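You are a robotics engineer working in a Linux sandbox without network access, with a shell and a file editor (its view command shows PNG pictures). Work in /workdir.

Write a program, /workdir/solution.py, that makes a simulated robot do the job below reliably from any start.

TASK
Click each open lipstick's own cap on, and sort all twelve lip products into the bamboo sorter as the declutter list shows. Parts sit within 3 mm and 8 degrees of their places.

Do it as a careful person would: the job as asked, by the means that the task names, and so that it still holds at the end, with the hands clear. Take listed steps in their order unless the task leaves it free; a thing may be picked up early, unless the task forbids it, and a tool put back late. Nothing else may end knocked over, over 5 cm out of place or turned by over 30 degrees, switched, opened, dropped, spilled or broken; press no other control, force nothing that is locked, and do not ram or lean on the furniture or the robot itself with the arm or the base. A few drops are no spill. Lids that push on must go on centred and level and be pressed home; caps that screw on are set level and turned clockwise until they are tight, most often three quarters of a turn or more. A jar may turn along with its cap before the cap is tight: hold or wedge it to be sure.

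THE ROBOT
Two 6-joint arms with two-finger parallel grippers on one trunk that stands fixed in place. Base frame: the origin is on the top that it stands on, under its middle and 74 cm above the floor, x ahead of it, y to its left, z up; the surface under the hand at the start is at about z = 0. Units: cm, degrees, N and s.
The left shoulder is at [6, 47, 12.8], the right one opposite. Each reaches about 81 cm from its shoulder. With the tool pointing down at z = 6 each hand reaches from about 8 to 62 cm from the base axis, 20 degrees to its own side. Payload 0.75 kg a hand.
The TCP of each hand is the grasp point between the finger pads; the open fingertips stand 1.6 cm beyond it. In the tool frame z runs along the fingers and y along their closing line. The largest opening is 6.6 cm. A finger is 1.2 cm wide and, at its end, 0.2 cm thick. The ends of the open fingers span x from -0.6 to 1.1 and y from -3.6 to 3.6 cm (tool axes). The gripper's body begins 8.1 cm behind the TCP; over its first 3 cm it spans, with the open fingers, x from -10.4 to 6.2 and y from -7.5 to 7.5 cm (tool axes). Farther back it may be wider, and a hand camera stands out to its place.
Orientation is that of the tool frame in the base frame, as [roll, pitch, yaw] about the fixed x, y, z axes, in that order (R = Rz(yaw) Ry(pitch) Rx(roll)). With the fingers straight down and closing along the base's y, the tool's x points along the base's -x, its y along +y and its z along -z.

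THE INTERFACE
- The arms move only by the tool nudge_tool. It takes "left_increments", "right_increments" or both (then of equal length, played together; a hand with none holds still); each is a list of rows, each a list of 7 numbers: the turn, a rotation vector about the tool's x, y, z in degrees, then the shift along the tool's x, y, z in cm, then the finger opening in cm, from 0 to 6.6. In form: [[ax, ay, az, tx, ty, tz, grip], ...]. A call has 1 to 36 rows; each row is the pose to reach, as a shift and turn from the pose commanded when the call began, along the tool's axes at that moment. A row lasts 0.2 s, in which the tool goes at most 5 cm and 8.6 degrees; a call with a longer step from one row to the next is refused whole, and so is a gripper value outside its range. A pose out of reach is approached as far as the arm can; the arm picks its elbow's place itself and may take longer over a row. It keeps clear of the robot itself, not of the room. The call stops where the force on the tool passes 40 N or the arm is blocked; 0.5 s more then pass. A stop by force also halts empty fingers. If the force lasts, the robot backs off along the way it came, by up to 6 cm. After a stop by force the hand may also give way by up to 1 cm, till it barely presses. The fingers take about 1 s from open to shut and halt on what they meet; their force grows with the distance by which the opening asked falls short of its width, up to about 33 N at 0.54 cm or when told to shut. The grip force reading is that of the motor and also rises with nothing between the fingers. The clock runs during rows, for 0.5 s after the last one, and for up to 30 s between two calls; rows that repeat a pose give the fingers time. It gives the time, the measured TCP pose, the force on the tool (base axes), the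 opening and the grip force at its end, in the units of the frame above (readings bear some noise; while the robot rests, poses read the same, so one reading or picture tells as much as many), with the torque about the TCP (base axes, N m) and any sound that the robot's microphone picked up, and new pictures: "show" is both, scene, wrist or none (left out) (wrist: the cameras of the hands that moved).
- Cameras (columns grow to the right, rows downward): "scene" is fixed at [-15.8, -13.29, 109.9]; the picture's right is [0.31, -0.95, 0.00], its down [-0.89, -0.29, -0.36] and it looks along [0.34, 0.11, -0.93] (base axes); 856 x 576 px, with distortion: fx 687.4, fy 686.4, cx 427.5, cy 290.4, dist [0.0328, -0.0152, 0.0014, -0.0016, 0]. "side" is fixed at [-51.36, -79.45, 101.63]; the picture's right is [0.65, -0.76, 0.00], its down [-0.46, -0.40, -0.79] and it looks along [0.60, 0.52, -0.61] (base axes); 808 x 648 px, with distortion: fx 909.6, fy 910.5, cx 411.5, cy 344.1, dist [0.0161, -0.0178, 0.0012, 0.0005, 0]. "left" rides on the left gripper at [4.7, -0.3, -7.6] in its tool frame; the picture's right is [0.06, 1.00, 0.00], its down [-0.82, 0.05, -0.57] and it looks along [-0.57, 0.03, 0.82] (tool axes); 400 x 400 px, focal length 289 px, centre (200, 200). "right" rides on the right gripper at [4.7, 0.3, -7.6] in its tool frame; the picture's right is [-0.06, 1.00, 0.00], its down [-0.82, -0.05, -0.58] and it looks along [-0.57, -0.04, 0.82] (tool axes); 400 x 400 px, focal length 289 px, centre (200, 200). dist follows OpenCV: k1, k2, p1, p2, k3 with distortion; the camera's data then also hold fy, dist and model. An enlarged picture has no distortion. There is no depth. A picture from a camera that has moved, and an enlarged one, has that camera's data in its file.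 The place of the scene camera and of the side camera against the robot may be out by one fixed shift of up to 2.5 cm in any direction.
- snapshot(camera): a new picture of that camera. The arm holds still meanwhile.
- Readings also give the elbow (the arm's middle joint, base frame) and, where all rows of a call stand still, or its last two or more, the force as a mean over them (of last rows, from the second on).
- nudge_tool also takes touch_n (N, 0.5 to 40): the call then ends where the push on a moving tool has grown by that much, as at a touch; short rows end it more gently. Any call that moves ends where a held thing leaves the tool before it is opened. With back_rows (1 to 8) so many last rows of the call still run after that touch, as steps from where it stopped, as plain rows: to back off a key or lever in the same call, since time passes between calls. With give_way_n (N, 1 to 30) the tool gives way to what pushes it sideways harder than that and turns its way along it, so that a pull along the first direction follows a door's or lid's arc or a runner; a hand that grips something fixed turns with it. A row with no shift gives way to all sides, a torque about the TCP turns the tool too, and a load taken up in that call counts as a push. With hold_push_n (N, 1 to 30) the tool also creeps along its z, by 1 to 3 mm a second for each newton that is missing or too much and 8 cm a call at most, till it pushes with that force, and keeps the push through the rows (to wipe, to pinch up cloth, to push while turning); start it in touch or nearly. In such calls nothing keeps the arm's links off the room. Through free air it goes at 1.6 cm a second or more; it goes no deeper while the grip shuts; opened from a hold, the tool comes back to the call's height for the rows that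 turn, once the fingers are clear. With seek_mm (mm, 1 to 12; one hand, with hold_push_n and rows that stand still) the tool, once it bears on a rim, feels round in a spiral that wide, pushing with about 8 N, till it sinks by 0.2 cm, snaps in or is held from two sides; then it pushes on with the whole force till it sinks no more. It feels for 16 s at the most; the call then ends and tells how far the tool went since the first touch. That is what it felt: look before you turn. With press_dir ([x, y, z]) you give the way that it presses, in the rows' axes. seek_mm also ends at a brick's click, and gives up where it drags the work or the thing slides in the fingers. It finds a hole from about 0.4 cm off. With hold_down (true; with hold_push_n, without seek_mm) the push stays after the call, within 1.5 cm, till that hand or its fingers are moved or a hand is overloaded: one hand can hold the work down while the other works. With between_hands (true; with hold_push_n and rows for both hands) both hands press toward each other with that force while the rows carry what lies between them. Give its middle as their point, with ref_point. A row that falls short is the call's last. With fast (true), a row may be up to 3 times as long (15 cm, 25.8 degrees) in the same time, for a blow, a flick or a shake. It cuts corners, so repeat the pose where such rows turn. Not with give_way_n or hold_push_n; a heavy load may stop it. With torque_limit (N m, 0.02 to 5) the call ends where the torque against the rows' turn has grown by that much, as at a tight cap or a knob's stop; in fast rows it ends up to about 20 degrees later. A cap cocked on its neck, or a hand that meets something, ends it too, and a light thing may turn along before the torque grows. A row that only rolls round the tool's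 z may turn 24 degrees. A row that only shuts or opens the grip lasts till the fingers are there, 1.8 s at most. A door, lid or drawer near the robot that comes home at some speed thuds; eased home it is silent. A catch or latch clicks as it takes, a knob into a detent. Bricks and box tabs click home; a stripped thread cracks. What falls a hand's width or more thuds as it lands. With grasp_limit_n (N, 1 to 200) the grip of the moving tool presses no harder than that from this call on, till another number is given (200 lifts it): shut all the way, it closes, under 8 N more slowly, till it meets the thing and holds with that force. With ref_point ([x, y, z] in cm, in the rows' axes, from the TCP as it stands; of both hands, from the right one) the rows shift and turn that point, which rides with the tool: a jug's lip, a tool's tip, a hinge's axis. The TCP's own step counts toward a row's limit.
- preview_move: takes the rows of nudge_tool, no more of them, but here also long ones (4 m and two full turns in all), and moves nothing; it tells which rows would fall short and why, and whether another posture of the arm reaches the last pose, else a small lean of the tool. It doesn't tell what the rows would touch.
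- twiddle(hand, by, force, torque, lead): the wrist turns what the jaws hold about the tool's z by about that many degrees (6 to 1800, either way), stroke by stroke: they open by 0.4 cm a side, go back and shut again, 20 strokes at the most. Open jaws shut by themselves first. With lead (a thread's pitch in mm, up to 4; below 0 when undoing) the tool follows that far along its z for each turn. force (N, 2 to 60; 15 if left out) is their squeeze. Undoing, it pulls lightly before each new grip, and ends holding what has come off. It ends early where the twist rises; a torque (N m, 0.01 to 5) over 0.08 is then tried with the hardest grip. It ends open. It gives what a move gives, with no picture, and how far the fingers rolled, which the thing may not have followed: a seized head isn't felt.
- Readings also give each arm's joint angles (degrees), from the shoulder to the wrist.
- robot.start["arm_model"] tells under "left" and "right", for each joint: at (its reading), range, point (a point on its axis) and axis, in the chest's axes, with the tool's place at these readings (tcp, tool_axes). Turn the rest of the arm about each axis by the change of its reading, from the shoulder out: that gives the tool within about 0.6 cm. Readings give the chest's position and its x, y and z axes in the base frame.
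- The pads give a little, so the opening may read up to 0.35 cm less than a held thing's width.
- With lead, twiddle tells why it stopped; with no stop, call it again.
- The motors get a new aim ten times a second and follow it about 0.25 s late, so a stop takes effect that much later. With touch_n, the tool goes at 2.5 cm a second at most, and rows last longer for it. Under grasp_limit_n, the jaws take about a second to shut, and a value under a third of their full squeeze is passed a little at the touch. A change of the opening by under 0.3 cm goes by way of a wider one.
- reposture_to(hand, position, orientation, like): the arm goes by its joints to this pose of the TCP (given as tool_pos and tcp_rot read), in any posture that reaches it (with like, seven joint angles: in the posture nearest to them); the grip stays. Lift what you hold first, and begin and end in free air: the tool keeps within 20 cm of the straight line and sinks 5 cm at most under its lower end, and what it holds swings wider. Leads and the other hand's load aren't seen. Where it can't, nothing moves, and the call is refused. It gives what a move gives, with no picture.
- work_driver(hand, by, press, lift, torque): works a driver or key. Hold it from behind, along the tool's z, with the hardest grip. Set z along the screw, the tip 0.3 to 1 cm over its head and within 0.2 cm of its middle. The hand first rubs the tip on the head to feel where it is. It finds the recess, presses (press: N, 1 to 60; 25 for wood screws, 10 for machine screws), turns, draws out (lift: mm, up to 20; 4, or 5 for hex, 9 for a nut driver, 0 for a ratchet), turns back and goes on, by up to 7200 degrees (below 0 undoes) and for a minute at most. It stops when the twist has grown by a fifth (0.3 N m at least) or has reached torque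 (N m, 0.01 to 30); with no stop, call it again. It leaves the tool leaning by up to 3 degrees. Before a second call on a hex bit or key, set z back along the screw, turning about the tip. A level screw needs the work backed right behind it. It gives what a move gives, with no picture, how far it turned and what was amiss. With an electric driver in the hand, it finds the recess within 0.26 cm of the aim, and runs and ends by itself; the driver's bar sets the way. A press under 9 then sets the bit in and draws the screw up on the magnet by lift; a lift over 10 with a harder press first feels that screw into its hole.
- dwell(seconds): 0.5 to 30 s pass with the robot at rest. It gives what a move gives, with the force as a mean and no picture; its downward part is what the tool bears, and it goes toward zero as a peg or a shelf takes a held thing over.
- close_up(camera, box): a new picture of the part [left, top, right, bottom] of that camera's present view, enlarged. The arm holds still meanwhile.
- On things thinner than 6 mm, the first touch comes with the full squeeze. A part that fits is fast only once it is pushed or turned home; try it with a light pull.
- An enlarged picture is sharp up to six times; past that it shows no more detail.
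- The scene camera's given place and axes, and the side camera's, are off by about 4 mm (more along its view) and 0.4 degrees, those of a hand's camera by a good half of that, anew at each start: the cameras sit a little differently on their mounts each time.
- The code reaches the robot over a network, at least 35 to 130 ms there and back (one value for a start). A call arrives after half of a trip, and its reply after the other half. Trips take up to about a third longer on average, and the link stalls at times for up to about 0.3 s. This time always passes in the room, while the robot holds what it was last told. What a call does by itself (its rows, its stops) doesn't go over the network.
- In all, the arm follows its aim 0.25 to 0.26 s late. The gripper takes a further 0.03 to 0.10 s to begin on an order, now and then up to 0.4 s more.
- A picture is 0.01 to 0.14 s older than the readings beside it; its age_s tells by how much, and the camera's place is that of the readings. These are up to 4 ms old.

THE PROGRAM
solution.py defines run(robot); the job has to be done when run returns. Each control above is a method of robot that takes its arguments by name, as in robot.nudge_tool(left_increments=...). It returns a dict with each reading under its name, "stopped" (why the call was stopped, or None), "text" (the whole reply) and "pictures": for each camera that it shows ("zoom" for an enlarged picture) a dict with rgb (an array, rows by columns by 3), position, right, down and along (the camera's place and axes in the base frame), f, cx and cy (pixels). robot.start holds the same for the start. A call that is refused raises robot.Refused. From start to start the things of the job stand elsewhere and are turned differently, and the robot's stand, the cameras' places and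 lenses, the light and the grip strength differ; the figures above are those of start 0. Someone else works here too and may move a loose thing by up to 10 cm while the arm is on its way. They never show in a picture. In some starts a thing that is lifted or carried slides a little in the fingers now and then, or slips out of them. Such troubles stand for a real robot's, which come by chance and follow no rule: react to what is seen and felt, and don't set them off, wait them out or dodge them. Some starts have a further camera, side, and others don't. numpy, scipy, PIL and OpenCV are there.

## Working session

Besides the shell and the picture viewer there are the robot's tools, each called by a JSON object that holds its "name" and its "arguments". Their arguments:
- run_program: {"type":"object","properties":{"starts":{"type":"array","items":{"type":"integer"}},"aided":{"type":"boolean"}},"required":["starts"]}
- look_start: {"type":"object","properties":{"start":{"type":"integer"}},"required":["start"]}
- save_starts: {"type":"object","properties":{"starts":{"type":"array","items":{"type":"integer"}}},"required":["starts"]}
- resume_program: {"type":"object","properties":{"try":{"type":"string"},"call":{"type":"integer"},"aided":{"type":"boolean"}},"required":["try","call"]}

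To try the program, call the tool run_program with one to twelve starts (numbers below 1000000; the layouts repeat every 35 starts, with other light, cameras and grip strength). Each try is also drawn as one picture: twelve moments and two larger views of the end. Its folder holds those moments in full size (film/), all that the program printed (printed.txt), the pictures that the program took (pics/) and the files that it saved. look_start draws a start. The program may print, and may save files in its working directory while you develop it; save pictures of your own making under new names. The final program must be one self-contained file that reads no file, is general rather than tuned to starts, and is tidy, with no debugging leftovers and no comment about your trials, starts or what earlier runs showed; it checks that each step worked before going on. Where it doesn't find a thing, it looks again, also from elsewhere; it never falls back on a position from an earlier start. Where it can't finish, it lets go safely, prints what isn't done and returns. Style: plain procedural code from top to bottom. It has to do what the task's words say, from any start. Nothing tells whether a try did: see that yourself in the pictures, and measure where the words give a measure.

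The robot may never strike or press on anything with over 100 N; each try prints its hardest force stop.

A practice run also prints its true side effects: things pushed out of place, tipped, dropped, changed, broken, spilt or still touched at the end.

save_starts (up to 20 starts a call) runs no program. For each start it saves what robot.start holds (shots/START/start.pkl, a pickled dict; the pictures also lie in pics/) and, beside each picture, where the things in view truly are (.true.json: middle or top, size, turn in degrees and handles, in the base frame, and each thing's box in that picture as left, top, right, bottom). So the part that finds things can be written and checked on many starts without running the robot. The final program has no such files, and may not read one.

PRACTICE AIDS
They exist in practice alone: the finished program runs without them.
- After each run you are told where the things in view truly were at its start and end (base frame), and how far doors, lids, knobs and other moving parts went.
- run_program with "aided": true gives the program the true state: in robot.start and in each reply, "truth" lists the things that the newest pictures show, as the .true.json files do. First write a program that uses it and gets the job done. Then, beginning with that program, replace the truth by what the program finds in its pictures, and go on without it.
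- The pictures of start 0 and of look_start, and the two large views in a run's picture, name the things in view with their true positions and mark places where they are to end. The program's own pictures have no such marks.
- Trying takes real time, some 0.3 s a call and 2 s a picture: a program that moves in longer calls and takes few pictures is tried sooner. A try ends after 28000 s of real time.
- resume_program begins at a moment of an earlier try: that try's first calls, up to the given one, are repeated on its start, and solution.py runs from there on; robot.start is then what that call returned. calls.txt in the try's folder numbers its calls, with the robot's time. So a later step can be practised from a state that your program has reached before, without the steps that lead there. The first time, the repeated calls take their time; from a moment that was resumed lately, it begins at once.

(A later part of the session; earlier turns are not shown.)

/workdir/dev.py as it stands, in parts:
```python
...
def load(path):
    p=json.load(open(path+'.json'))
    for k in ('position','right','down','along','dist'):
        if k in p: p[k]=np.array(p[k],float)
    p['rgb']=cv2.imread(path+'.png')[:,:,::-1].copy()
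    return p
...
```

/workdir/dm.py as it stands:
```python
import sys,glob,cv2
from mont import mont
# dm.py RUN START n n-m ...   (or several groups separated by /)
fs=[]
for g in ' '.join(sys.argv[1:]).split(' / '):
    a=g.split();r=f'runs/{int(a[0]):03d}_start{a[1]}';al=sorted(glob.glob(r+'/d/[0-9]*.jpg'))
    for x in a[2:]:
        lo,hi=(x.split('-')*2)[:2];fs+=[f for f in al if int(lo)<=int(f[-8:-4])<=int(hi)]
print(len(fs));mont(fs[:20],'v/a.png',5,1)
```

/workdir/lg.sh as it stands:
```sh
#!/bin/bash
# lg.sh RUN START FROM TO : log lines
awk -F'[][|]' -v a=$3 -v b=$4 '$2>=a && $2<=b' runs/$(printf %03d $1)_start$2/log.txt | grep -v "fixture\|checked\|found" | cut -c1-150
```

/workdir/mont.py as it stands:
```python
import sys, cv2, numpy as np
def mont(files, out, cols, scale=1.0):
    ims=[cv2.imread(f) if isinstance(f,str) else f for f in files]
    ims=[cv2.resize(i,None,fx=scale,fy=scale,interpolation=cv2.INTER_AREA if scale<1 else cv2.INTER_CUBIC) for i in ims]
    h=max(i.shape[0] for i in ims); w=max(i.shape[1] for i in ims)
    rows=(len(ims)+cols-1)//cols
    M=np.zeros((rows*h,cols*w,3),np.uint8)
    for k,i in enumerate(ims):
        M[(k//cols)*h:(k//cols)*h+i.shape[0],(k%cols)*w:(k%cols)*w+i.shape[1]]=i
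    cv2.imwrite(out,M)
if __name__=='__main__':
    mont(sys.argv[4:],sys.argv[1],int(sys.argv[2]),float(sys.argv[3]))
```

{"name": "run_program", "arguments": {"starts": [45,47,56,51]}}

```text
start 45: the program ran to its end; ended at 1486 s after 753 calls; force stops 0; side effects: none; picture: runs/029_start45/film.png
truly, at the start (base frame, cm): slim wine lipstick middle [35.1, 28.2, 4.8], turned -92.0 degrees; slim sand lipstick middle [35.4, 37.4, 4.8], turned -92.0 degrees; slim tangerine lipstick middle [30.0, 32.9, 4.8], turned -92.0 degrees; toffee lipstick middle [16.8, 12.4, 3.4], turned 95.0 degrees; magenta lipstick middle [11.0, 32.4, 3.4], turned -176.0 degrees; grape lipstick middle [41.2, 15.4, 3.4], turned -39.0 degrees; lemon balm pot middle [36.4, -31.3, 1.6], turned 18.0 degrees; blueberry balm pot middle [8.9, -19.2, 1.2], turned -71.0 degrees; lime balm pot middle [24.8, -37.0, 1.6], turned -179.0 degrees; square aqua gloss middle [19.0, -47.4, 0.9], turned -82.0 degrees; square ruby gloss middle [28.5, -47.9, 0.9], turned -174.0 degrees; square amber gloss middle [49.0, -43.6, 0.9], turned 31.0 degrees; slim wine lipstick cap middle [44.2, 29.6, 2.1], turned -90.0 degrees; slim sand lipstick cap middle [38.3, 25.0, 2.1], turned -46.0 degrees; slim tangerine lipstick cap middle [26.5, 40.7, 2.1], turned -78.0 degrees; toffee lipstick cap middle [46.5, 24.3, 1.9], turned -100.0 degrees
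truly, at the end (base frame, cm): slim wine lipstick middle [35.1, 14.0, 4.9], turned -110.0 degrees; slim sand lipstick middle [35.1, 1.2, 4.9], turned -134.0 degrees; slim tangerine lipstick middle [35.0, -11.6, 4.9], turned -97.0 degrees; toffee lipstick middle [35.0, 8.0, 4.2], turned 112.0 degrees; magenta lipstick middle [35.0, -4.7, 4.2], turned -50.0 degrees; grape lipstick middle [35.0, -17.5, 4.2], turned -93.0 degrees; lemon balm pot middle [30.0, 11.1, 3.3], turned 60.0 degrees; blueberry balm pot middle [30.0, -1.8, 3.3], turned -124.0 degrees; lime balm pot middle [30.0, -14.7, 3.3], turned -137.0 degrees; square aqua gloss middle [19.0, -47.4, 0.9], turned -82.0 degrees; square ruby gloss middle [25.5, -1.9, 3.2], turned -90.0 degrees; square amber gloss middle [25.5, -14.7, 3.2], turned 90.0 degrees; slim wine lipstick cap middle [35.1, 14.0, 7.5], turned -123.0 degrees; slim sand lipstick cap middle [35.1, 1.2, 7.5], turned -66.0 degrees; slim tangerine lipstick cap middle [35.0, -11.6, 7.5], turned -98.0 degrees; toffee lipstick cap middle [35.0, 8.0, 6.2], turned -71.0 degrees
Setback: the right arm did not follow
Setback: the right arm did not follow
Setback: the right hand does not get down to the KEEP gloss
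Setback: the right arm did not follow
Setback: the right arm did not follow
Setback: the right arm did not follow
Not done: the KEEP gloss is not sorted

start 47: the program ran to its end; ended at 1014 s after 662 calls; force stops 0; side effects: none; picture: runs/029_start47/film.png
truly, at the start (base frame, cm): slim wine lipstick middle [35.6, 28.4, 4.8], turned -90.0 degrees; slim sand lipstick middle [35.6, 37.6, 4.8], turned -90.0 degrees; slim tangerine lipstick middle [30.4, 33.0, 4.8], turned -90.0 degrees; toffee lipstick middle [30.1, 47.3, 3.4], turned -18.0 degrees; magenta lipstick middle [16.8, 1.4, 3.4], turned -100.0 degrees; grape lipstick middle [17.7, 15.0, 3.4], turned 155.0 degrees; lemon balm pot middle [10.9, -35.6, 1.2], turned -157.0 degrees; blueberry balm pot middle [36.3, -30.0, 1.6], turned -11.0 degrees; lime balm pot middle [5.5, -17.8, 1.2], turned -76.0 degrees; square aqua gloss middle [10.9, 0.1, 0.9], turned -94.0 degrees; square ruby gloss middle [36.8, -53.0, 0.9], turned 166.0 degrees; square amber gloss middle [52.5, -32.9, 0.9], turned 110.0 degrees; slim wine lipstick cap middle [21.1, 32.2, 2.1], turned -137.0 degrees; slim sand lipstick cap middle [32.3, 20.1, 2.1], turned -76.0 degrees; slim tangerine lipstick cap middle [16.9, 25.3, 2.1], turned -159.0 degrees; toffee lipstick cap middle [41.6, 43.3, 1.9], turned -137.0 degrees
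truly, at the end (base frame, cm): slim wine lipstick middle [35.0, 14.1, 4.9], turned -110.0 degrees; slim sand lipstick middle [35.0, 1.3, 4.9], turned -131.0 degrees; slim tangerine lipstick middle [35.1, -11.6, 4.9], turned -96.0 degrees; toffee lipstick middle [35.0, 8.0, 4.2], turned -24.0 degrees; magenta lipstick middle [35.0, -4.7, 4.2], turned -118.0 degrees; grape lipstick middle [35.0, -17.7, 4.2], turned 112.0 degrees; lemon balm pot middle [30.1, 11.1, 3.3], turned -86.0 degrees; blueberry balm pot middle [30.2, -1.8, 3.3], turned 30.0 degrees; lime balm pot middle [30.1, -14.6, 3.3], turned -118.0 degrees; square aqua gloss middle [25.7, 11.0, 3.2], turned -90.0 degrees; square ruby gloss middle [25.7, -1.7, 3.2], turned -90.0 degrees; square amber gloss middle [25.6, -14.5, 3.2], turned -89.0 degrees; slim wine lipstick cap middle [35.0, 14.1, 7.5], turned -26.0 degrees; slim sand lipstick cap middle [35.0, 1.3, 7.5], turned -45.0 degrees; slim tangerine lipstick cap middle [35.1, -11.6, 7.5], turned -129.0 degrees; toffee lipstick cap middle [35.0, 8.0, 6.2], turned 172.0 degrees
Setback: the KEEP balm pot cannot be brought to its place as it is held
Setback: the GIVE AWAY balm pot is not where it was
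All six caps are on and all twelve products are in the sorter.

start 56: the program ran to its end; ended at 1045 s after 682 calls; force stops 0; side effects: none; picture: runs/029_start56/film.png
truly, at the start (base frame, cm): slim wine lipstick middle [34.6, 33.0, 4.8], turned -88.0 degrees; slim sand lipstick middle [34.3, 42.2, 4.8], turned -88.0 degrees; slim tangerine lipstick middle [29.3, 37.4, 4.8], turned -88.0 degrees; toffee lipstick middle [18.1, 47.7, 3.4], turned 27.0 degrees; magenta lipstick middle [41.9, 0.1, 3.4], turned 109.0 degrees; grape lipstick middle [12.9, 8.3, 3.4], turned -20.0 degrees; lemon balm pot middle [16.7, -20.6, 1.2], turned -148.0 degrees; blueberry balm pot middle [54.1, -21.9, 1.2], turned -72.0 degrees; lime balm pot middle [30.9, -48.5, 1.2], turned 65.0 degrees; square aqua gloss middle [42.3, -12.6, 0.9], turned -89.0 degrees; square ruby gloss middle [10.2, -8.4, 0.9], turned -15.0 degrees; square amber gloss middle [13.8, 2.1, 0.9], turned -170.0 degrees; slim wine lipstick cap middle [39.3, 26.0, 2.1], turned 41.0 degrees; slim sand lipstick cap middle [40.1, 33.0, 2.1], turned 152.0 degrees; slim tangerine lipstick cap middle [14.8, 31.5, 2.1], turned 147.0 degrees; toffee lipstick cap middle [40.6, 6.3, 1.9], turned -69.0 degrees
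truly, at the end (base frame, cm): slim wine lipstick middle [35.0, 18.9, 4.9], turned -108.0 degrees; slim sand lipstick middle [35.1, 6.1, 4.9], turned -132.0 degrees; slim tangerine lipstick middle [35.1, -6.7, 4.9], turned -121.0 degrees; toffee lipstick middle [35.1, 13.0, 4.2], turned -50.0 degrees; magenta lipstick middle [35.0, 0.2, 4.2], turned 115.0 degrees; grape lipstick middle [34.9, -12.6, 4.2], turned -61.0 degrees; lemon balm pot middle [30.1, 16.0, 3.3], turned -142.0 degrees; blueberry balm pot middle [30.1, 3.2, 3.3], turned -66.0 degrees; lime balm pot middle [30.1, -9.6, 3.3], turned 108.0 degrees; square aqua gloss middle [25.5, 15.9, 3.2], turned -90.0 degrees; square ruby gloss middle [25.6, 3.0, 3.2], turned -91.0 degrees; square amber gloss middle [25.7, -9.5, 3.2], turned -89.0 degrees; slim wine lipstick cap middle [35.0, 18.9, 7.5], turned 47.0 degrees; slim sand lipstick cap middle [35.1, 6.1, 7.5], turned 97.0 degrees; slim tangerine lipstick cap middle [35.1, -6.7, 7.5], turned -113.0 degrees; toffee lipstick cap middle [35.1, 13.0, 6.2], turned 22.0 degrees
Setback: the GIVE AWAY wide lipstick is not where it was
Setback: the KEEP balm pot cannot be brought to its place as it is held
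All six caps are on and all twelve products are in the sorter.

start 51: the program ran to its end; ended at 1136 s after 721 calls; force stops 0; side effects: none; picture: runs/029_start51/film.png
truly, at the start (base frame, cm): slim wine lipstick middle [40.6, 33.4, 4.8], turned -90.0 degrees; slim sand lipstick middle [40.6, 42.6, 4.8], turned -90.0 degrees; slim tangerine lipstick middle [35.4, 38.0, 4.8], turned -90.0 degrees; toffee lipstick middle [20.7, 32.4, 3.4], turned 177.0 degrees; magenta lipstick middle [22.4, 5.6, 3.4], turned 129.0 degrees; grape lipstick middle [27.7, 25.2, 3.4], turned -9.0 degrees; lemon balm pot middle [41.6, -28.3, 1.6], turned 86.0 degrees; blueberry balm pot middle [35.6, -24.4, 1.6], turned 13.0 degrees; lime balm pot middle [35.5, -37.6, 1.6], turned -3.0 degrees; square aqua gloss middle [48.3, -33.7, 0.9], turned 105.0 degrees; square ruby gloss middle [13.2, -35.9, 0.9], turned 3.0 degrees; square amber gloss middle [20.5, -16.7, 0.9], turned -80.0 degrees; slim wine lipstick cap middle [49.5, 42.1, 2.1], turned -99.0 degrees; slim sand lipstick cap middle [46.8, 20.9, 2.1], turned -151.0 degrees; slim tangerine lipstick cap middle [25.8, 30.9, 2.1], turned 167.0 degrees; toffee lipstick cap middle [22.5, 23.4, 1.9], turned -31.0 degrees
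truly, at the end (base frame, cm): slim wine lipstick middle [40.0, 19.0, 4.9], turned -108.0 degrees; slim sand lipstick middle [40.0, 6.2, 4.9], turned -131.0 degrees; slim tangerine lipstick middle [40.0, -6.7, 4.9], turned -133.0 degrees; toffee lipstick middle [40.0, 13.1, 4.2], turned 170.0 degrees; magenta lipstick middle [40.0, 0.2, 4.2], turned 147.0 degrees; grape lipstick middle [40.0, -12.6, 4.2], turned -64.0 degrees; lemon balm pot middle [35.1, 15.9, 3.3], turned 177.0 degrees; blueberry balm pot middle [35.0, 3.1, 3.3], turned 15.0 degrees; lime balm pot middle [35.1, -9.6, 3.3], turned -57.0 degrees; square aqua gloss middle [30.6, 15.9, 3.2], turned 90.0 degrees; square ruby gloss middle [30.5, 3.1, 3.2], turned -90.0 degrees; square amber gloss middle [30.6, -9.6, 3.2], turned -91.0 degrees; slim wine lipstick cap middle [40.0, 19.0, 7.5], turned -128.0 degrees; slim sand lipstick cap middle [40.0, 6.2, 7.5], turned -141.0 degrees; slim tangerine lipstick cap middle [40.0, -6.7, 7.5], turned 111.0 degrees; toffee lipstick cap middle [40.0, 13.1, 6.2], turned -24.0 degrees
Setback: stopped in row 5 (left hand): the held thing left the tool; the commanded pose is now the measured one
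All six caps are on and all twelve products are in the sorter.
```

```bash
cd /workdir; cat > sb.sh <<'E'
#!/bin/bash
# sb.sh RUN START [before] [after]: log context of setbacks
grep -v "fixture\|rather\|calibration" runs/$(printf %03d $1)_start$2/log.txt | cut -c1-135 | grep -B${3:-6} -A${4:-3} setback
E
chmod +x sb.sh; ./sb.sh 29 45 5 0; echo ======; ./sb.sh 29 51 6 22
```

```text
[599|2493] down [ 0.11 -0.18 -0.2 ] 2.31
[602|2501] locate tangerine 0.94 0.52 [ 35.12 -11.92   0.81] moved [ 0.09 -0.15 -0.  ]
[602|2522] == plan aqua 11.90 right tilt 30.00 heading 86.59 [ 19.61 -49.58   2.71] -> [25.54 11.01  2.35]
[605|2567] locate aqua 0.91 0.61 [ 19.05 -47.24   0.  ] moved [0.02 0.19 0.  ]
[607|2572] locate aqua 0.92 0.59 [ 19.07 -47.26   0.  ] moved [ 0.02 -0.02 -0.  ]
[614|2581] setback the right arm did not follow
[631|2635] checked sand:48 amber:60
[631|2655] == plan aqua 11.75 right tilt 22.00 heading 90.40 [ 19.66 -49.25   2.69] -> [25.54 11.01  2.35]
[633|2691] locate aqua 0.90 0.66 [ 19.08 -47.31   0.  ] moved [ 0.01 -0.05  0.  ]
[635|2695] locate aqua 0.89 0.66 [ 19.07 -47.28   0.  ] moved [-0.01  0.03  0.  ]
[639|2699] setback the right arm did not follow
[656|2748] checked sand:47 amber:60
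[656|2763] == plan aqua 12.69 right tilt 22.00 heading 90.56 [ 19.84 -50.56   2.69] -> [25.54 11.01  2.35]
[658|2790] locate aqua 0.88 0.65 [ 19.07 -47.28   0.  ] moved [ 0. -0.  0.]
[660|2793] locate aqua 0.91 0.58 [ 19.08 -47.28   0.  ] moved [0. 0. 0.]
[664|2799] grip [ 0.02 -0.09 -1.7 ] [-0.29 -0.24 -0.19]
[664|2799] setback the right hand does not get down to the KEEP gloss
[681|2842] checked sand:48 amber:60
[681|2857] == plan aqua 12.71 right tilt 12.00 heading 93.85 [ 19.64 -49.09   2.61] -> [25.54 11.01  2.35]
[683|2886] locate aqua 0.85 0.70 [ 19.05 -47.33   0.  ] moved [-0.02 -0.05 -0.  ]
[685|2890] locate aqua 0.86 0.69 [ 19.07 -47.33   0.  ] moved [0.01 0.   0.  ]
[688|2894] setback the right arm did not follow
[705|2939] checked sand:48 amber:60
[705|2952] == plan aqua 12.80 right tilt 30.00 heading 87.73 [ 19.52 -48.27   2.71] -> [25.54 11.01  2.35]
[707|2990] locate aqua 0.90 0.63 [ 19.08 -47.23   0.  ] moved [ 0.01  0.1  -0.  ]
[709|2995] locate aqua 0.92 0.56 [ 19.08 -47.31   0.  ] moved [-0.   -0.08 -0.  ]
[712|2999] setback the right arm did not follow
[729|3057] checked sand:49 amber:59
[729|3073] == plan aqua 12.88 right tilt 22.00 heading 90.61 [ 19.52 -48.11   2.69] -> [25.54 11.01  2.35]
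[731|3111] locate aqua 0.90 0.61 [ 19.06 -47.32   0.  ] moved [-0.02 -0.01  0.  ]
[733|3115] locate aqua 0.90 0.59 [ 19.06 -47.23   0.  ] moved [-0.01  0.1   0.  ]
[736|3118] setback the right arm did not follow
======
[292|956] == plan aqua 0.23 left tilt 0.00 heading -90.77 [18.51 -2.98  2.5 ] -> [30.53 16.01  2.35]
[296|983] locate aqua 0.79 0.65 [18.55 -3.18 -0.  ] moved [ 0.05  0.24 -0.  ]
[298|989] locate aqua 0.82 0.61 [18.55 -3.15  0.  ] moved [-0.    0.03  0.  ]
[301|996] grip [-0.07 -0.04 -0.12] [-0.11  0.67 -0.34]
[302|999] width 1.61
[303|1003] !! nudge_tool stopped in row 5 (left hand): the held thing left the tool; the commanded pose is now the measured one None
[303|1003] setback stopped in row 5 (left hand): the held thing left the tool; the commanded pose is now the measured one
[317|1053] checked aqua:68NONE sand:40
[317|1063] found scene sand:40
[317|1063] == plan aqua 1.30 left tilt 0.00 heading -94.13 [19.03 -0.58  2.5 ] -> [30.53 16.01  2.35]
[319|1103] locate aqua 0.83 0.76 [18.89 -2.13 -0.  ] moved [-0.02  0.09 -0.  ]
[321|1108] locate aqua 0.81 0.57 [18.89 -2.16 -0.  ] moved [-0.01 -0.03  0.  ]
[323|1111] grip [-0.02  0.04 -0.08] [-0.08  0.61 -0.31]
[324|1113] width 1.61
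[326|1117] held aqua 0.71 0.71 change [-0.12 -0.48  0.04 -0.05  0.01  0.25]
[328|1127] held aqua 0.81 0.84 change [-0.18 -0.49 -0.03  0.07 -0.04 -0.33]
[328|1127] askew [ 0.09 -0.03  0.04]
[329|1129] hollow [ 0.09  0.    0.04 -0.02  0.    0.02] 0.91 250
[332|1135] held aqua 0.80 0.77 change [ 0.12  0.55 -0.14  0.   -0.01  0.02]
[332|1135] lined up [ 0.02 -0.02  0.02] 0.46
[333|1137] hollow [ 0.1   0.02 -0.01 -0.04 -0.    0.  ] 0.96 254
[334|1138] push [ 0.03 -0.01 -0.78] 0.00
[335|1140] push [ 0.    0.   -0.27] 0.00
[336|1141] push [-0.01  0.02 -0.01] 0.00
[337|1142] held aqua 0.83 0.67 change [-0.3   0.34  0.01  0.01  0.01 -0.04]
[337|1142] down [-0.05  0.01 -0.03] 0.73
[340|1149] locate aqua 0.88 0.68 [30.54 16.02  2.35] moved [ 0.05  0.01 -0.  ]
[340|1155] == plan ruby 5.29 right tilt 30.00 heading -176.35 [ 15.33 -35.73   2.76] -> [30.54  3.21  2.35]
[344|1187] locate ruby 0.82 0.65 [ 13.14 -36.09  -0.  ] moved [ 0.01 -0.21 -0.  ]
```

```bash
cd /workdir; ./sb.sh 29 47 5 6; echo ======; ./sb.sh 29 56 5 6; for s in 45 47 56 51; do echo $s $(grep -c "== plan" runs/029_start$s/log.txt) $(grep -c " down " runs/029_start$s/log.txt) $(grep -c "lined up" runs/029_start$s/log.txt) $(tail -1 runs/029_start$s/log.txt | cut -c1-60); done
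```

```text
[333|1086] locate lemon 1.00 0.74 [ 11.01 -35.86  -0.  ] moved [ 0.16 -0.15 -0.  ]
[335|1089] locate lemon 1.00 0.55 [ 10.98 -35.87  -0.  ] moved [-0.03 -0.02 -0.  ]
[338|1095] grip [ 0.01 -0.05 -0.06] [0.56 0.8  0.34]
[339|1098] width 3.50
[341|1104] held lemon 0.98 0.77 change [ 0.61 10.15  0.23 -0.11  0.06  0.06]
[341|1104] setback the KEEP balm pot cannot be brought to its place as it is held
[346|1113] held lemon 0.98 0.77 change [ 0.05 -2.09 -0.67 -0.02  0.01  0.04]
[359|1168] checked lemon:91held sand:43
[359|1169] == plan lemon 0.01 right -> [12.5 -5.   0. ]
[362|1211] held lemon 0.97 0.73 change [ 0.3  -0.09 -0.54 -0.05  0.01  0.04]
[362|1211] askew [ 0.59 -0.18  0.  ]
[364|1215] held lemon 0.98 0.83 change [ 0.61 -0.49 -0.83  0.01  0.    0.  ]
--
[421|1379] down [-0.09 -0.01 -0.04] 1.34
[424|1385] locate blueberry 0.93 0.83 [30.17 -1.74  2.3 ] moved [ 0.08  0.02 -0.  ]
[424|1385] == plan lime 0.03 right tilt 0.00 heading 84.00 [  5.56 -17.47   2.95] -> [ 30.12 -14.6    2.1 ]
[426|1393] locate lime 0.96 0.57 [  5.77 -18.02  -0.  ] moved [ 0.24 -0.2  -0.  ]
[428|1397] locate lime 0.00 0.00 [  5.4  -18.47  -0.  ] moved [-0.37 -0.46  0.  ]
[428|1397] setback the GIVE AWAY balm pot is not where it was
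[446|1441] checked sand:43 lime:95NONE
[446|1444] found scene sand:43
[446|1445] == plan lime 0.51 right tilt 12.00 heading 84.00 [ 11.08 -13.01   3.11] -> [ 30.12 -14.6    2.1 ]
[449|1466] locate lime 0.94 0.70 [ 11.26 -13.26  -0.  ] moved [ 0.19 -0.12 -0.  ]
[451|1470] locate lime 0.92 0.65 [ 11.25 -13.27  -0.  ] moved [-0.   -0.02 -0.  ]
[453|1476] grip [-0.05  0.03  0.03] [ 0.24  0.66 -0.09]
======
[241|822] push [-0.09 -0.03 -1.07] 0.12
[242|823] push [-0.1   0.06 -0.66] 0.14
[243|826] !! nudge_tool None snap
[243|826] push [-0.07 -0.15  0.11] 0.00
[246|832] locate grape 0.01 0.07 [13.14  9.03  0.  ] moved [0.23 0.48 0.  ]
[246|832] setback the GIVE AWAY wide lipstick is not where it was
[260|868] checked sand:46 grape:69NONE
[261|885] borne grape 0.77 0.78 [12.66  9.48 -0.  ] 
[261|885] found scene sand:46 grape:47
[261|886] == plan aqua 4.14 right tilt 30.00 heading 90.54 [ 42.37 -13.37   2.76] -> [25.54 16.18  2.35]
[263|896] locate aqua 0.92 0.65 [ 42.35 -12.06   0.  ] moved [-0.01  0.31  0.  ]
[265|900] locate aqua 0.91 0.60 [ 42.34 -12.09   0.  ] moved [-0.01 -0.03  0.  ]
--
[387|1250] locate lemon 0.97 0.65 [ 16.76 -20.77   0.  ] moved [ 0.1  -0.33  0.  ]
[389|1255] locate lemon 0.94 0.46 [ 16.75 -20.83   0.  ] moved [-0.01 -0.06  0.  ]
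[393|1266] grip [0.04 0.02 0.1 ] [-0.01  0.55 -0.04]
[394|1268] width 3.47
[396|1273] held lemon 0.94 0.94 change [-0.32 -0.3   0.22  0.11 -0.03 -0.63]
[396|1273] setback the KEEP balm pot cannot be brought to its place as it is held
[399|1283] held lemon 0.95 0.89 change [ 0.23 -0.19 -0.12 -0.01 -0.01  0.  ]
[411|1321] checked lemon:84held sand:46 amber:57
[411|1321] == plan lemon 0.25 left -> [15.5 -0.5  0. ]
[413|1344] held lemon 0.92 0.92 change [-0.23 -0.02  0.12 -0.01  0.01  0.02]
[413|1344] askew [-0.19  0.14  0.  ]
[415|1350] held lemon 0.89 0.88 change [ 0.02  0.28 -0.01  0.02  0.   -0.03]
45 24 13 33 [753|3161] checked sand:48 amber:60
47 21 13 27 [662|2125] checked wine:59
56 20 15 28 [682|2177] checked amber:57
51 22 16 35 [721|2361] checked sand:43 amber:59
```

```bash
cd /workdir; ./lg.sh 29 56 215 246; python3 dm.py 29 56 225-261 / 29 56 387-399 / 29 45 605 607 660; awk '$1>=606 && $1<=616' runs/029_start45/joints.txt | cut -c1-170; awk '$1>=659 && $1<=665' runs/029_start45/joints.txt | cut -c1-170; python3 -c "
import pickle,glob,numpy as np
np.set_printoptions(precision=2,suppress=True,linewidth=200)
print(pickle.load(open('runs/029_start45/s602.pkl','rb'))[1]['calibration']['right'])"
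```

```text
[217|739] locate tangerine 0.87 0.62 [29.22 37.56  0.7 ] moved [ 0.01 -0.03 -0.  ]
[217|741] == plan grapeC 2.58 left tilt -12.00 heading -36.00 [16.86 38.73  3.92] -> [12.81  8.42  3.6 ]
[219|748] locate grapeC 0.96 0.94 [16.35 39.26  0.  ] moved [-0.06  0.2   0.  ]
[221|752] locate grapeC 0.94 0.93 [16.38 39.26 -0.  ] moved [ 0.02 -0.   -0.  ]
[223|758] grip [ 0.09 -0.07 -0.09] [-0.03  0.48  0.45]
[224|761] width 1.95
[226|767] held grapeC 0.94 0.85 change [-0.6  -4.81 -0.91 -0.09 -0.01  0.16]
[228|786] held grapeC 0.84 0.95 change [ 0.04 -2.88 -0.03 -0.05 -0.01  0.05]
[228|786] askew [ 2.25  0.31 -0.  ]
[230|792] held grapeC 0.80 0.98 change [-0.13 -0.12 -0.07 -0.01  0.    0.01]
[230|792] askew [-0.29  0.09 -0.  ]
[231|794] locate grape 0.87 0.71 [12.87  8.48  0.  ] moved [0.07 0.06 0.  ]
[235|810] held grapeC 0.85 0.97 change [-0.33 -0.1  -0.26  0.    0.   -0.  ]
[235|810] lined up [-0.11  0.04  0.06] 0.55
[236|813] push [-0.07  0.   -3.23] 0.00
[237|814] push [-0.09  0.07 -2.93] 0.12
[238|816] push [-0.09  0.18 -2.72] 0.33
[239|818] push [-0.07 -0.   -1.85] 0.00
[240|820] push [-0.05 -0.06 -1.38] 0.00
[241|822] push [-0.09 -0.03 -1.07] 0.12
[242|823] push [-0.1   0.06 -0.66] 0.14
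[243|826] !! nudge_tool None snap
[243|826] push [-0.07 -0.15  0.11] 0.00
[246|832] locate grape 0.01 0.07 [13.14  9.03  0.  ] moved [0.23 0.48 0.  ]
[246|832] setback the GIVE AWAY wide lipstick is not where it was
14
606 right swing 1206.8 -28.6 -5.96 143.29 12.27 75.84 -131.6 -29.92 -6.32 141.42 11.68 78.21 -131.72 0.7 -0.5 2.7 2.79
608 right close_in 1208.9 -27.35 -3.97 144.76 13.2 72.28 -131.56 -28.83 -5.52 142.17 12.2 76.44 -131.46 0.7 0.4 2.7 2.79
609 right close_in 1209.8 -27.54 -3.06 145.62 13.23 70.59 -132.11 -28.82 -5.53 142.2 12.2 76.42 -131.46 0.0 -0.4 2.6 2.79
610 right close_in 1210.6 -27.74 -2.1 146.42 13.26 68.89 -132.66 -28.91 -5.51 142.22 12.23 76.45 -131.58 1.1 -0.4 2.2 2.79
611 right close_in 1211.4 -27.93 -1.04 147.16 13.31 67.18 -133.22 -28.84 -5.45 142.21 12.2 76.47 -131.53 0.9 -0.6 1.9 2.79
612 right close_in 1212.2 -28.13 0.07 147.83 13.37 65.47 -133.78 -28.84 -5.45 142.24 12.2 76.44 -131.53 0.6 -0.6 2.6 2.79
614 right close_in 1213.1 -28.87 -5.43 142.32 12.19 76.34 -131.58 -28.87 -5.43 142.32 12.19 76.34 -131.58 -0.7 -0.2 1.5 2.79
616 left set_opening 1215.6 0.36 -14.64 86.16 -0.94 107.45 -0.82 0.34 -14.35 86.42 -0.94 107.42 -0.84 -1.3 -0.7 -1.4 2.88
659 right swing 1316.3 -25.39 -8.76 143.27 7.16 73.27 -126.9 -26.04 -9.64 142.57 6.9 74.64 -126.81 0.4 -0.6 2.8 2.8
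661 right close_in 1318.6 -24.59 -6.69 143.91 7.67 70.52 -126.69 -25.25 -7.46 142.93 7.29 72.0 -126.8 1.3 -0.2 2.1 2.8
662 right close_in 1320.5 -25.05 -7.11 144.25 7.44 70.63 -127.0 -25.4 -7.71 143.17 7.02 72.27 -126.85 0.9 -1.2 3.2 2.8
663 right sink 1321.3 -25.05 -3.77 145.38 7.67 66.2 -127.63 -25.46 -7.67 143.18 7.08 72.28 -126.95 1.7 -0.4 3.0 2.8
664 right sink 1322.1 -25.05 -0.17 146.26 7.97 61.76 -128.31 -25.46 -7.71 143.22 7.08 72.27 -126.95 0.1 -0.2 3.0 2.8
[-0.36  0.19 -0.08  1.89 -0.32  1.79 -0.   -0.11  0.08 -0.07 -0.02 -0.   -0.11 -0.13 -0.1   0.16 -0.05  0.1   0.06 -0.08 -0.    0.23 -0.3 ]
```

View /workdir/v/a.png

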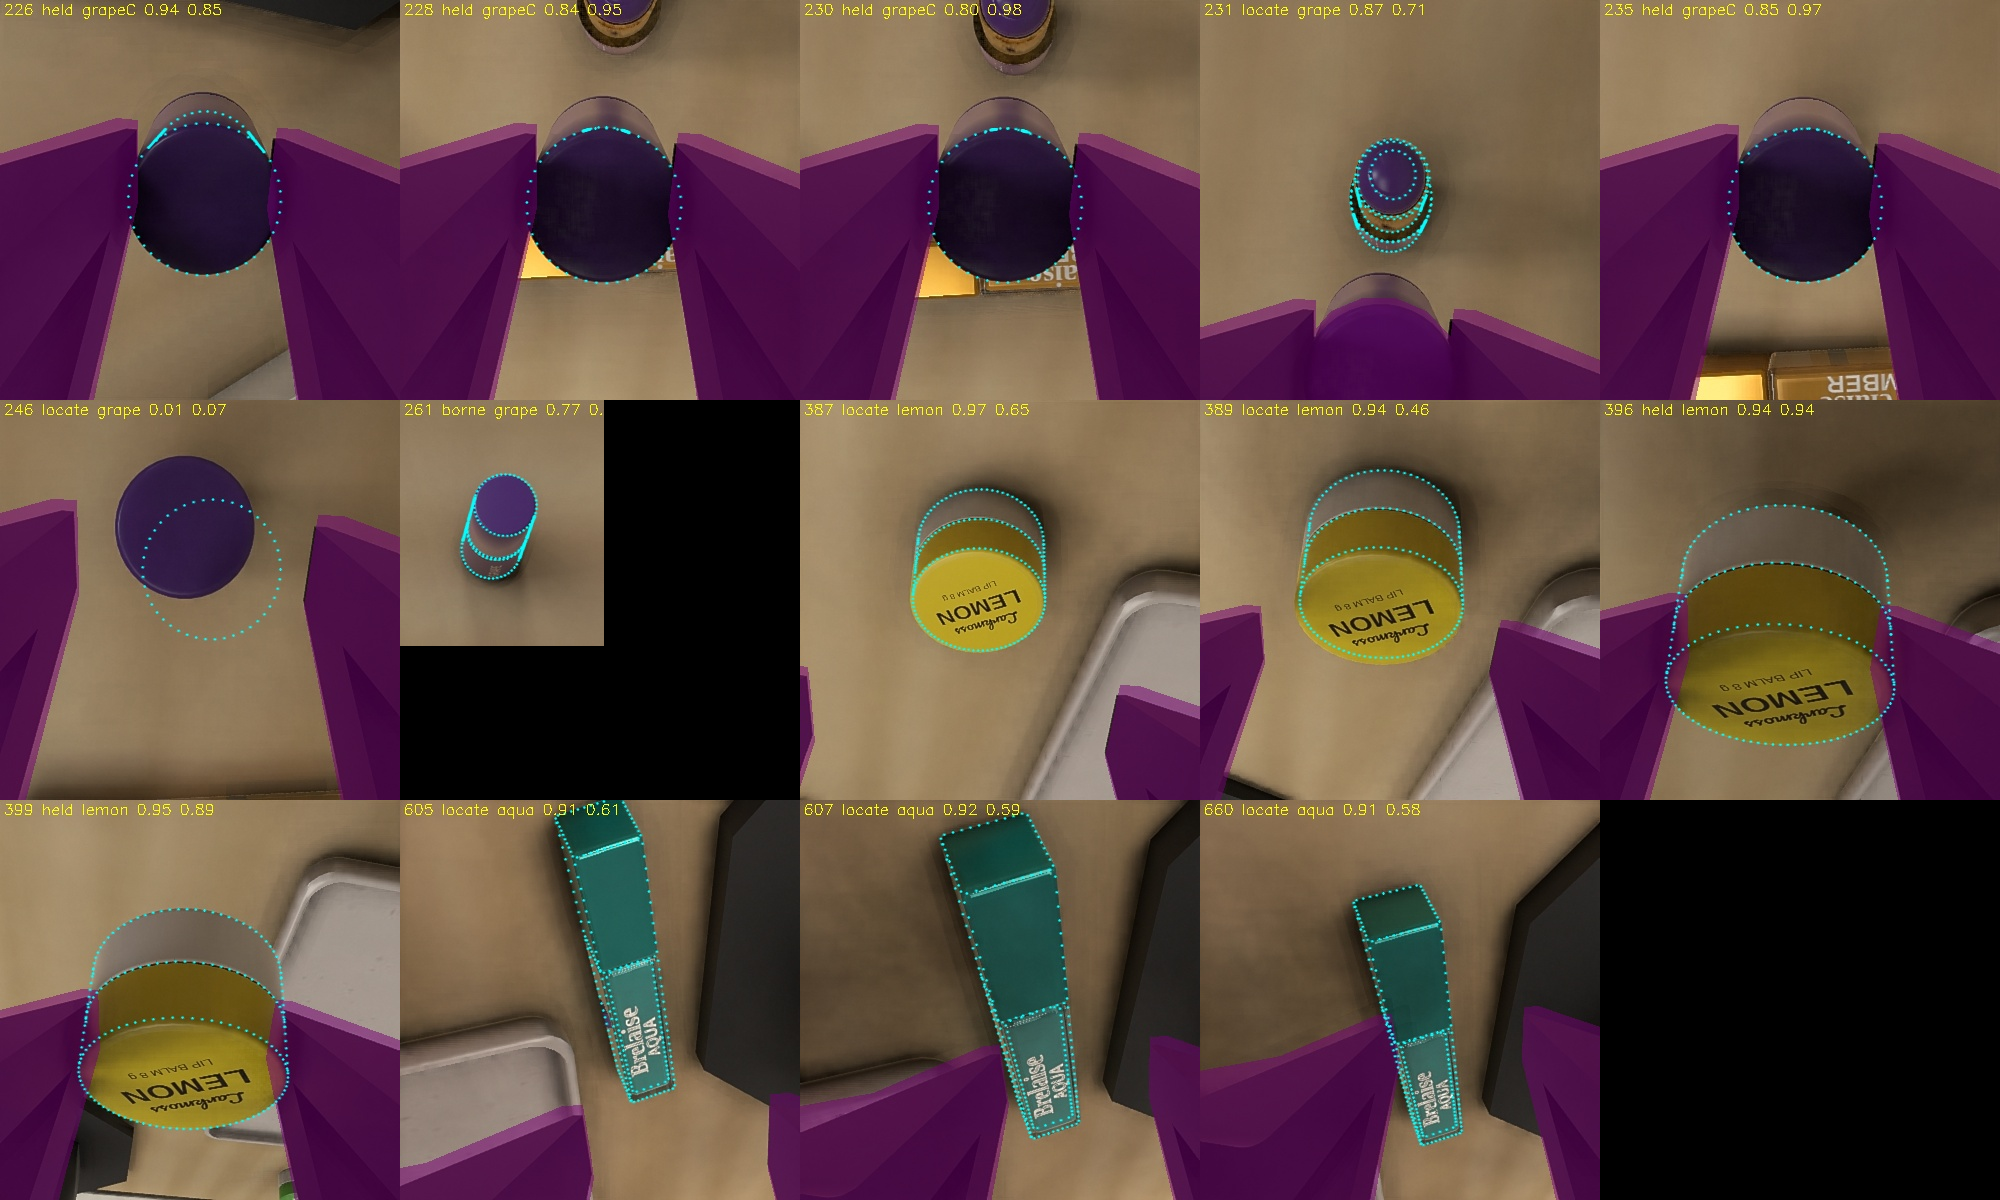

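```bash
cd /workdir; ls; wc -l src/*.py; cat solution.py; cat build.sh
```

```text
__pycache__
allt.pkl
an1.py
an2.py
base.py
build.sh
dev.py
dm.py
ed.py
exp.py
fit1.py
fix.pkl
lay0.pkl
lay1.pkl
lg.sh
lib.py
m1.py
m2.py
m3.py
m4.py
mklay.py
mont.py
mos.pkl
offl.py
pics
plot.py
prep.py
prep2.py
runs
sb.sh
shots
solution.py
src
start0
stub_full.py
t2.py
t3.py
t5.py
t_cal.py
t_find.py
t_find2.py
t_find3.py
t_fix.py
t_fix2.py
t_held.py
t_id.py
t_plan.py
t_prof.py
t_ring.py
tab.py
v
v1.py
  142 src/10_geometry.py
  146 src/20_motion.py
  152 src/30_vision.py
  116 src/40_fixtures.py
  124 src/45_shapes.py
  144 src/50_calibration.py
  291 src/55_finding.py
  399 src/60_planning.py
  350 src/70_handling.py
  198 src/80_job.py
 2062 total
import sys; sys.path.insert(0,'/workdir')
from exp import *
def run(robot):
    limit(4000,9)
    try: lib.run(robot)
    except Enough: print('enough')
#!/bin/bash
cd /workdir; cat src/[0-9]*.py > lib.py
```

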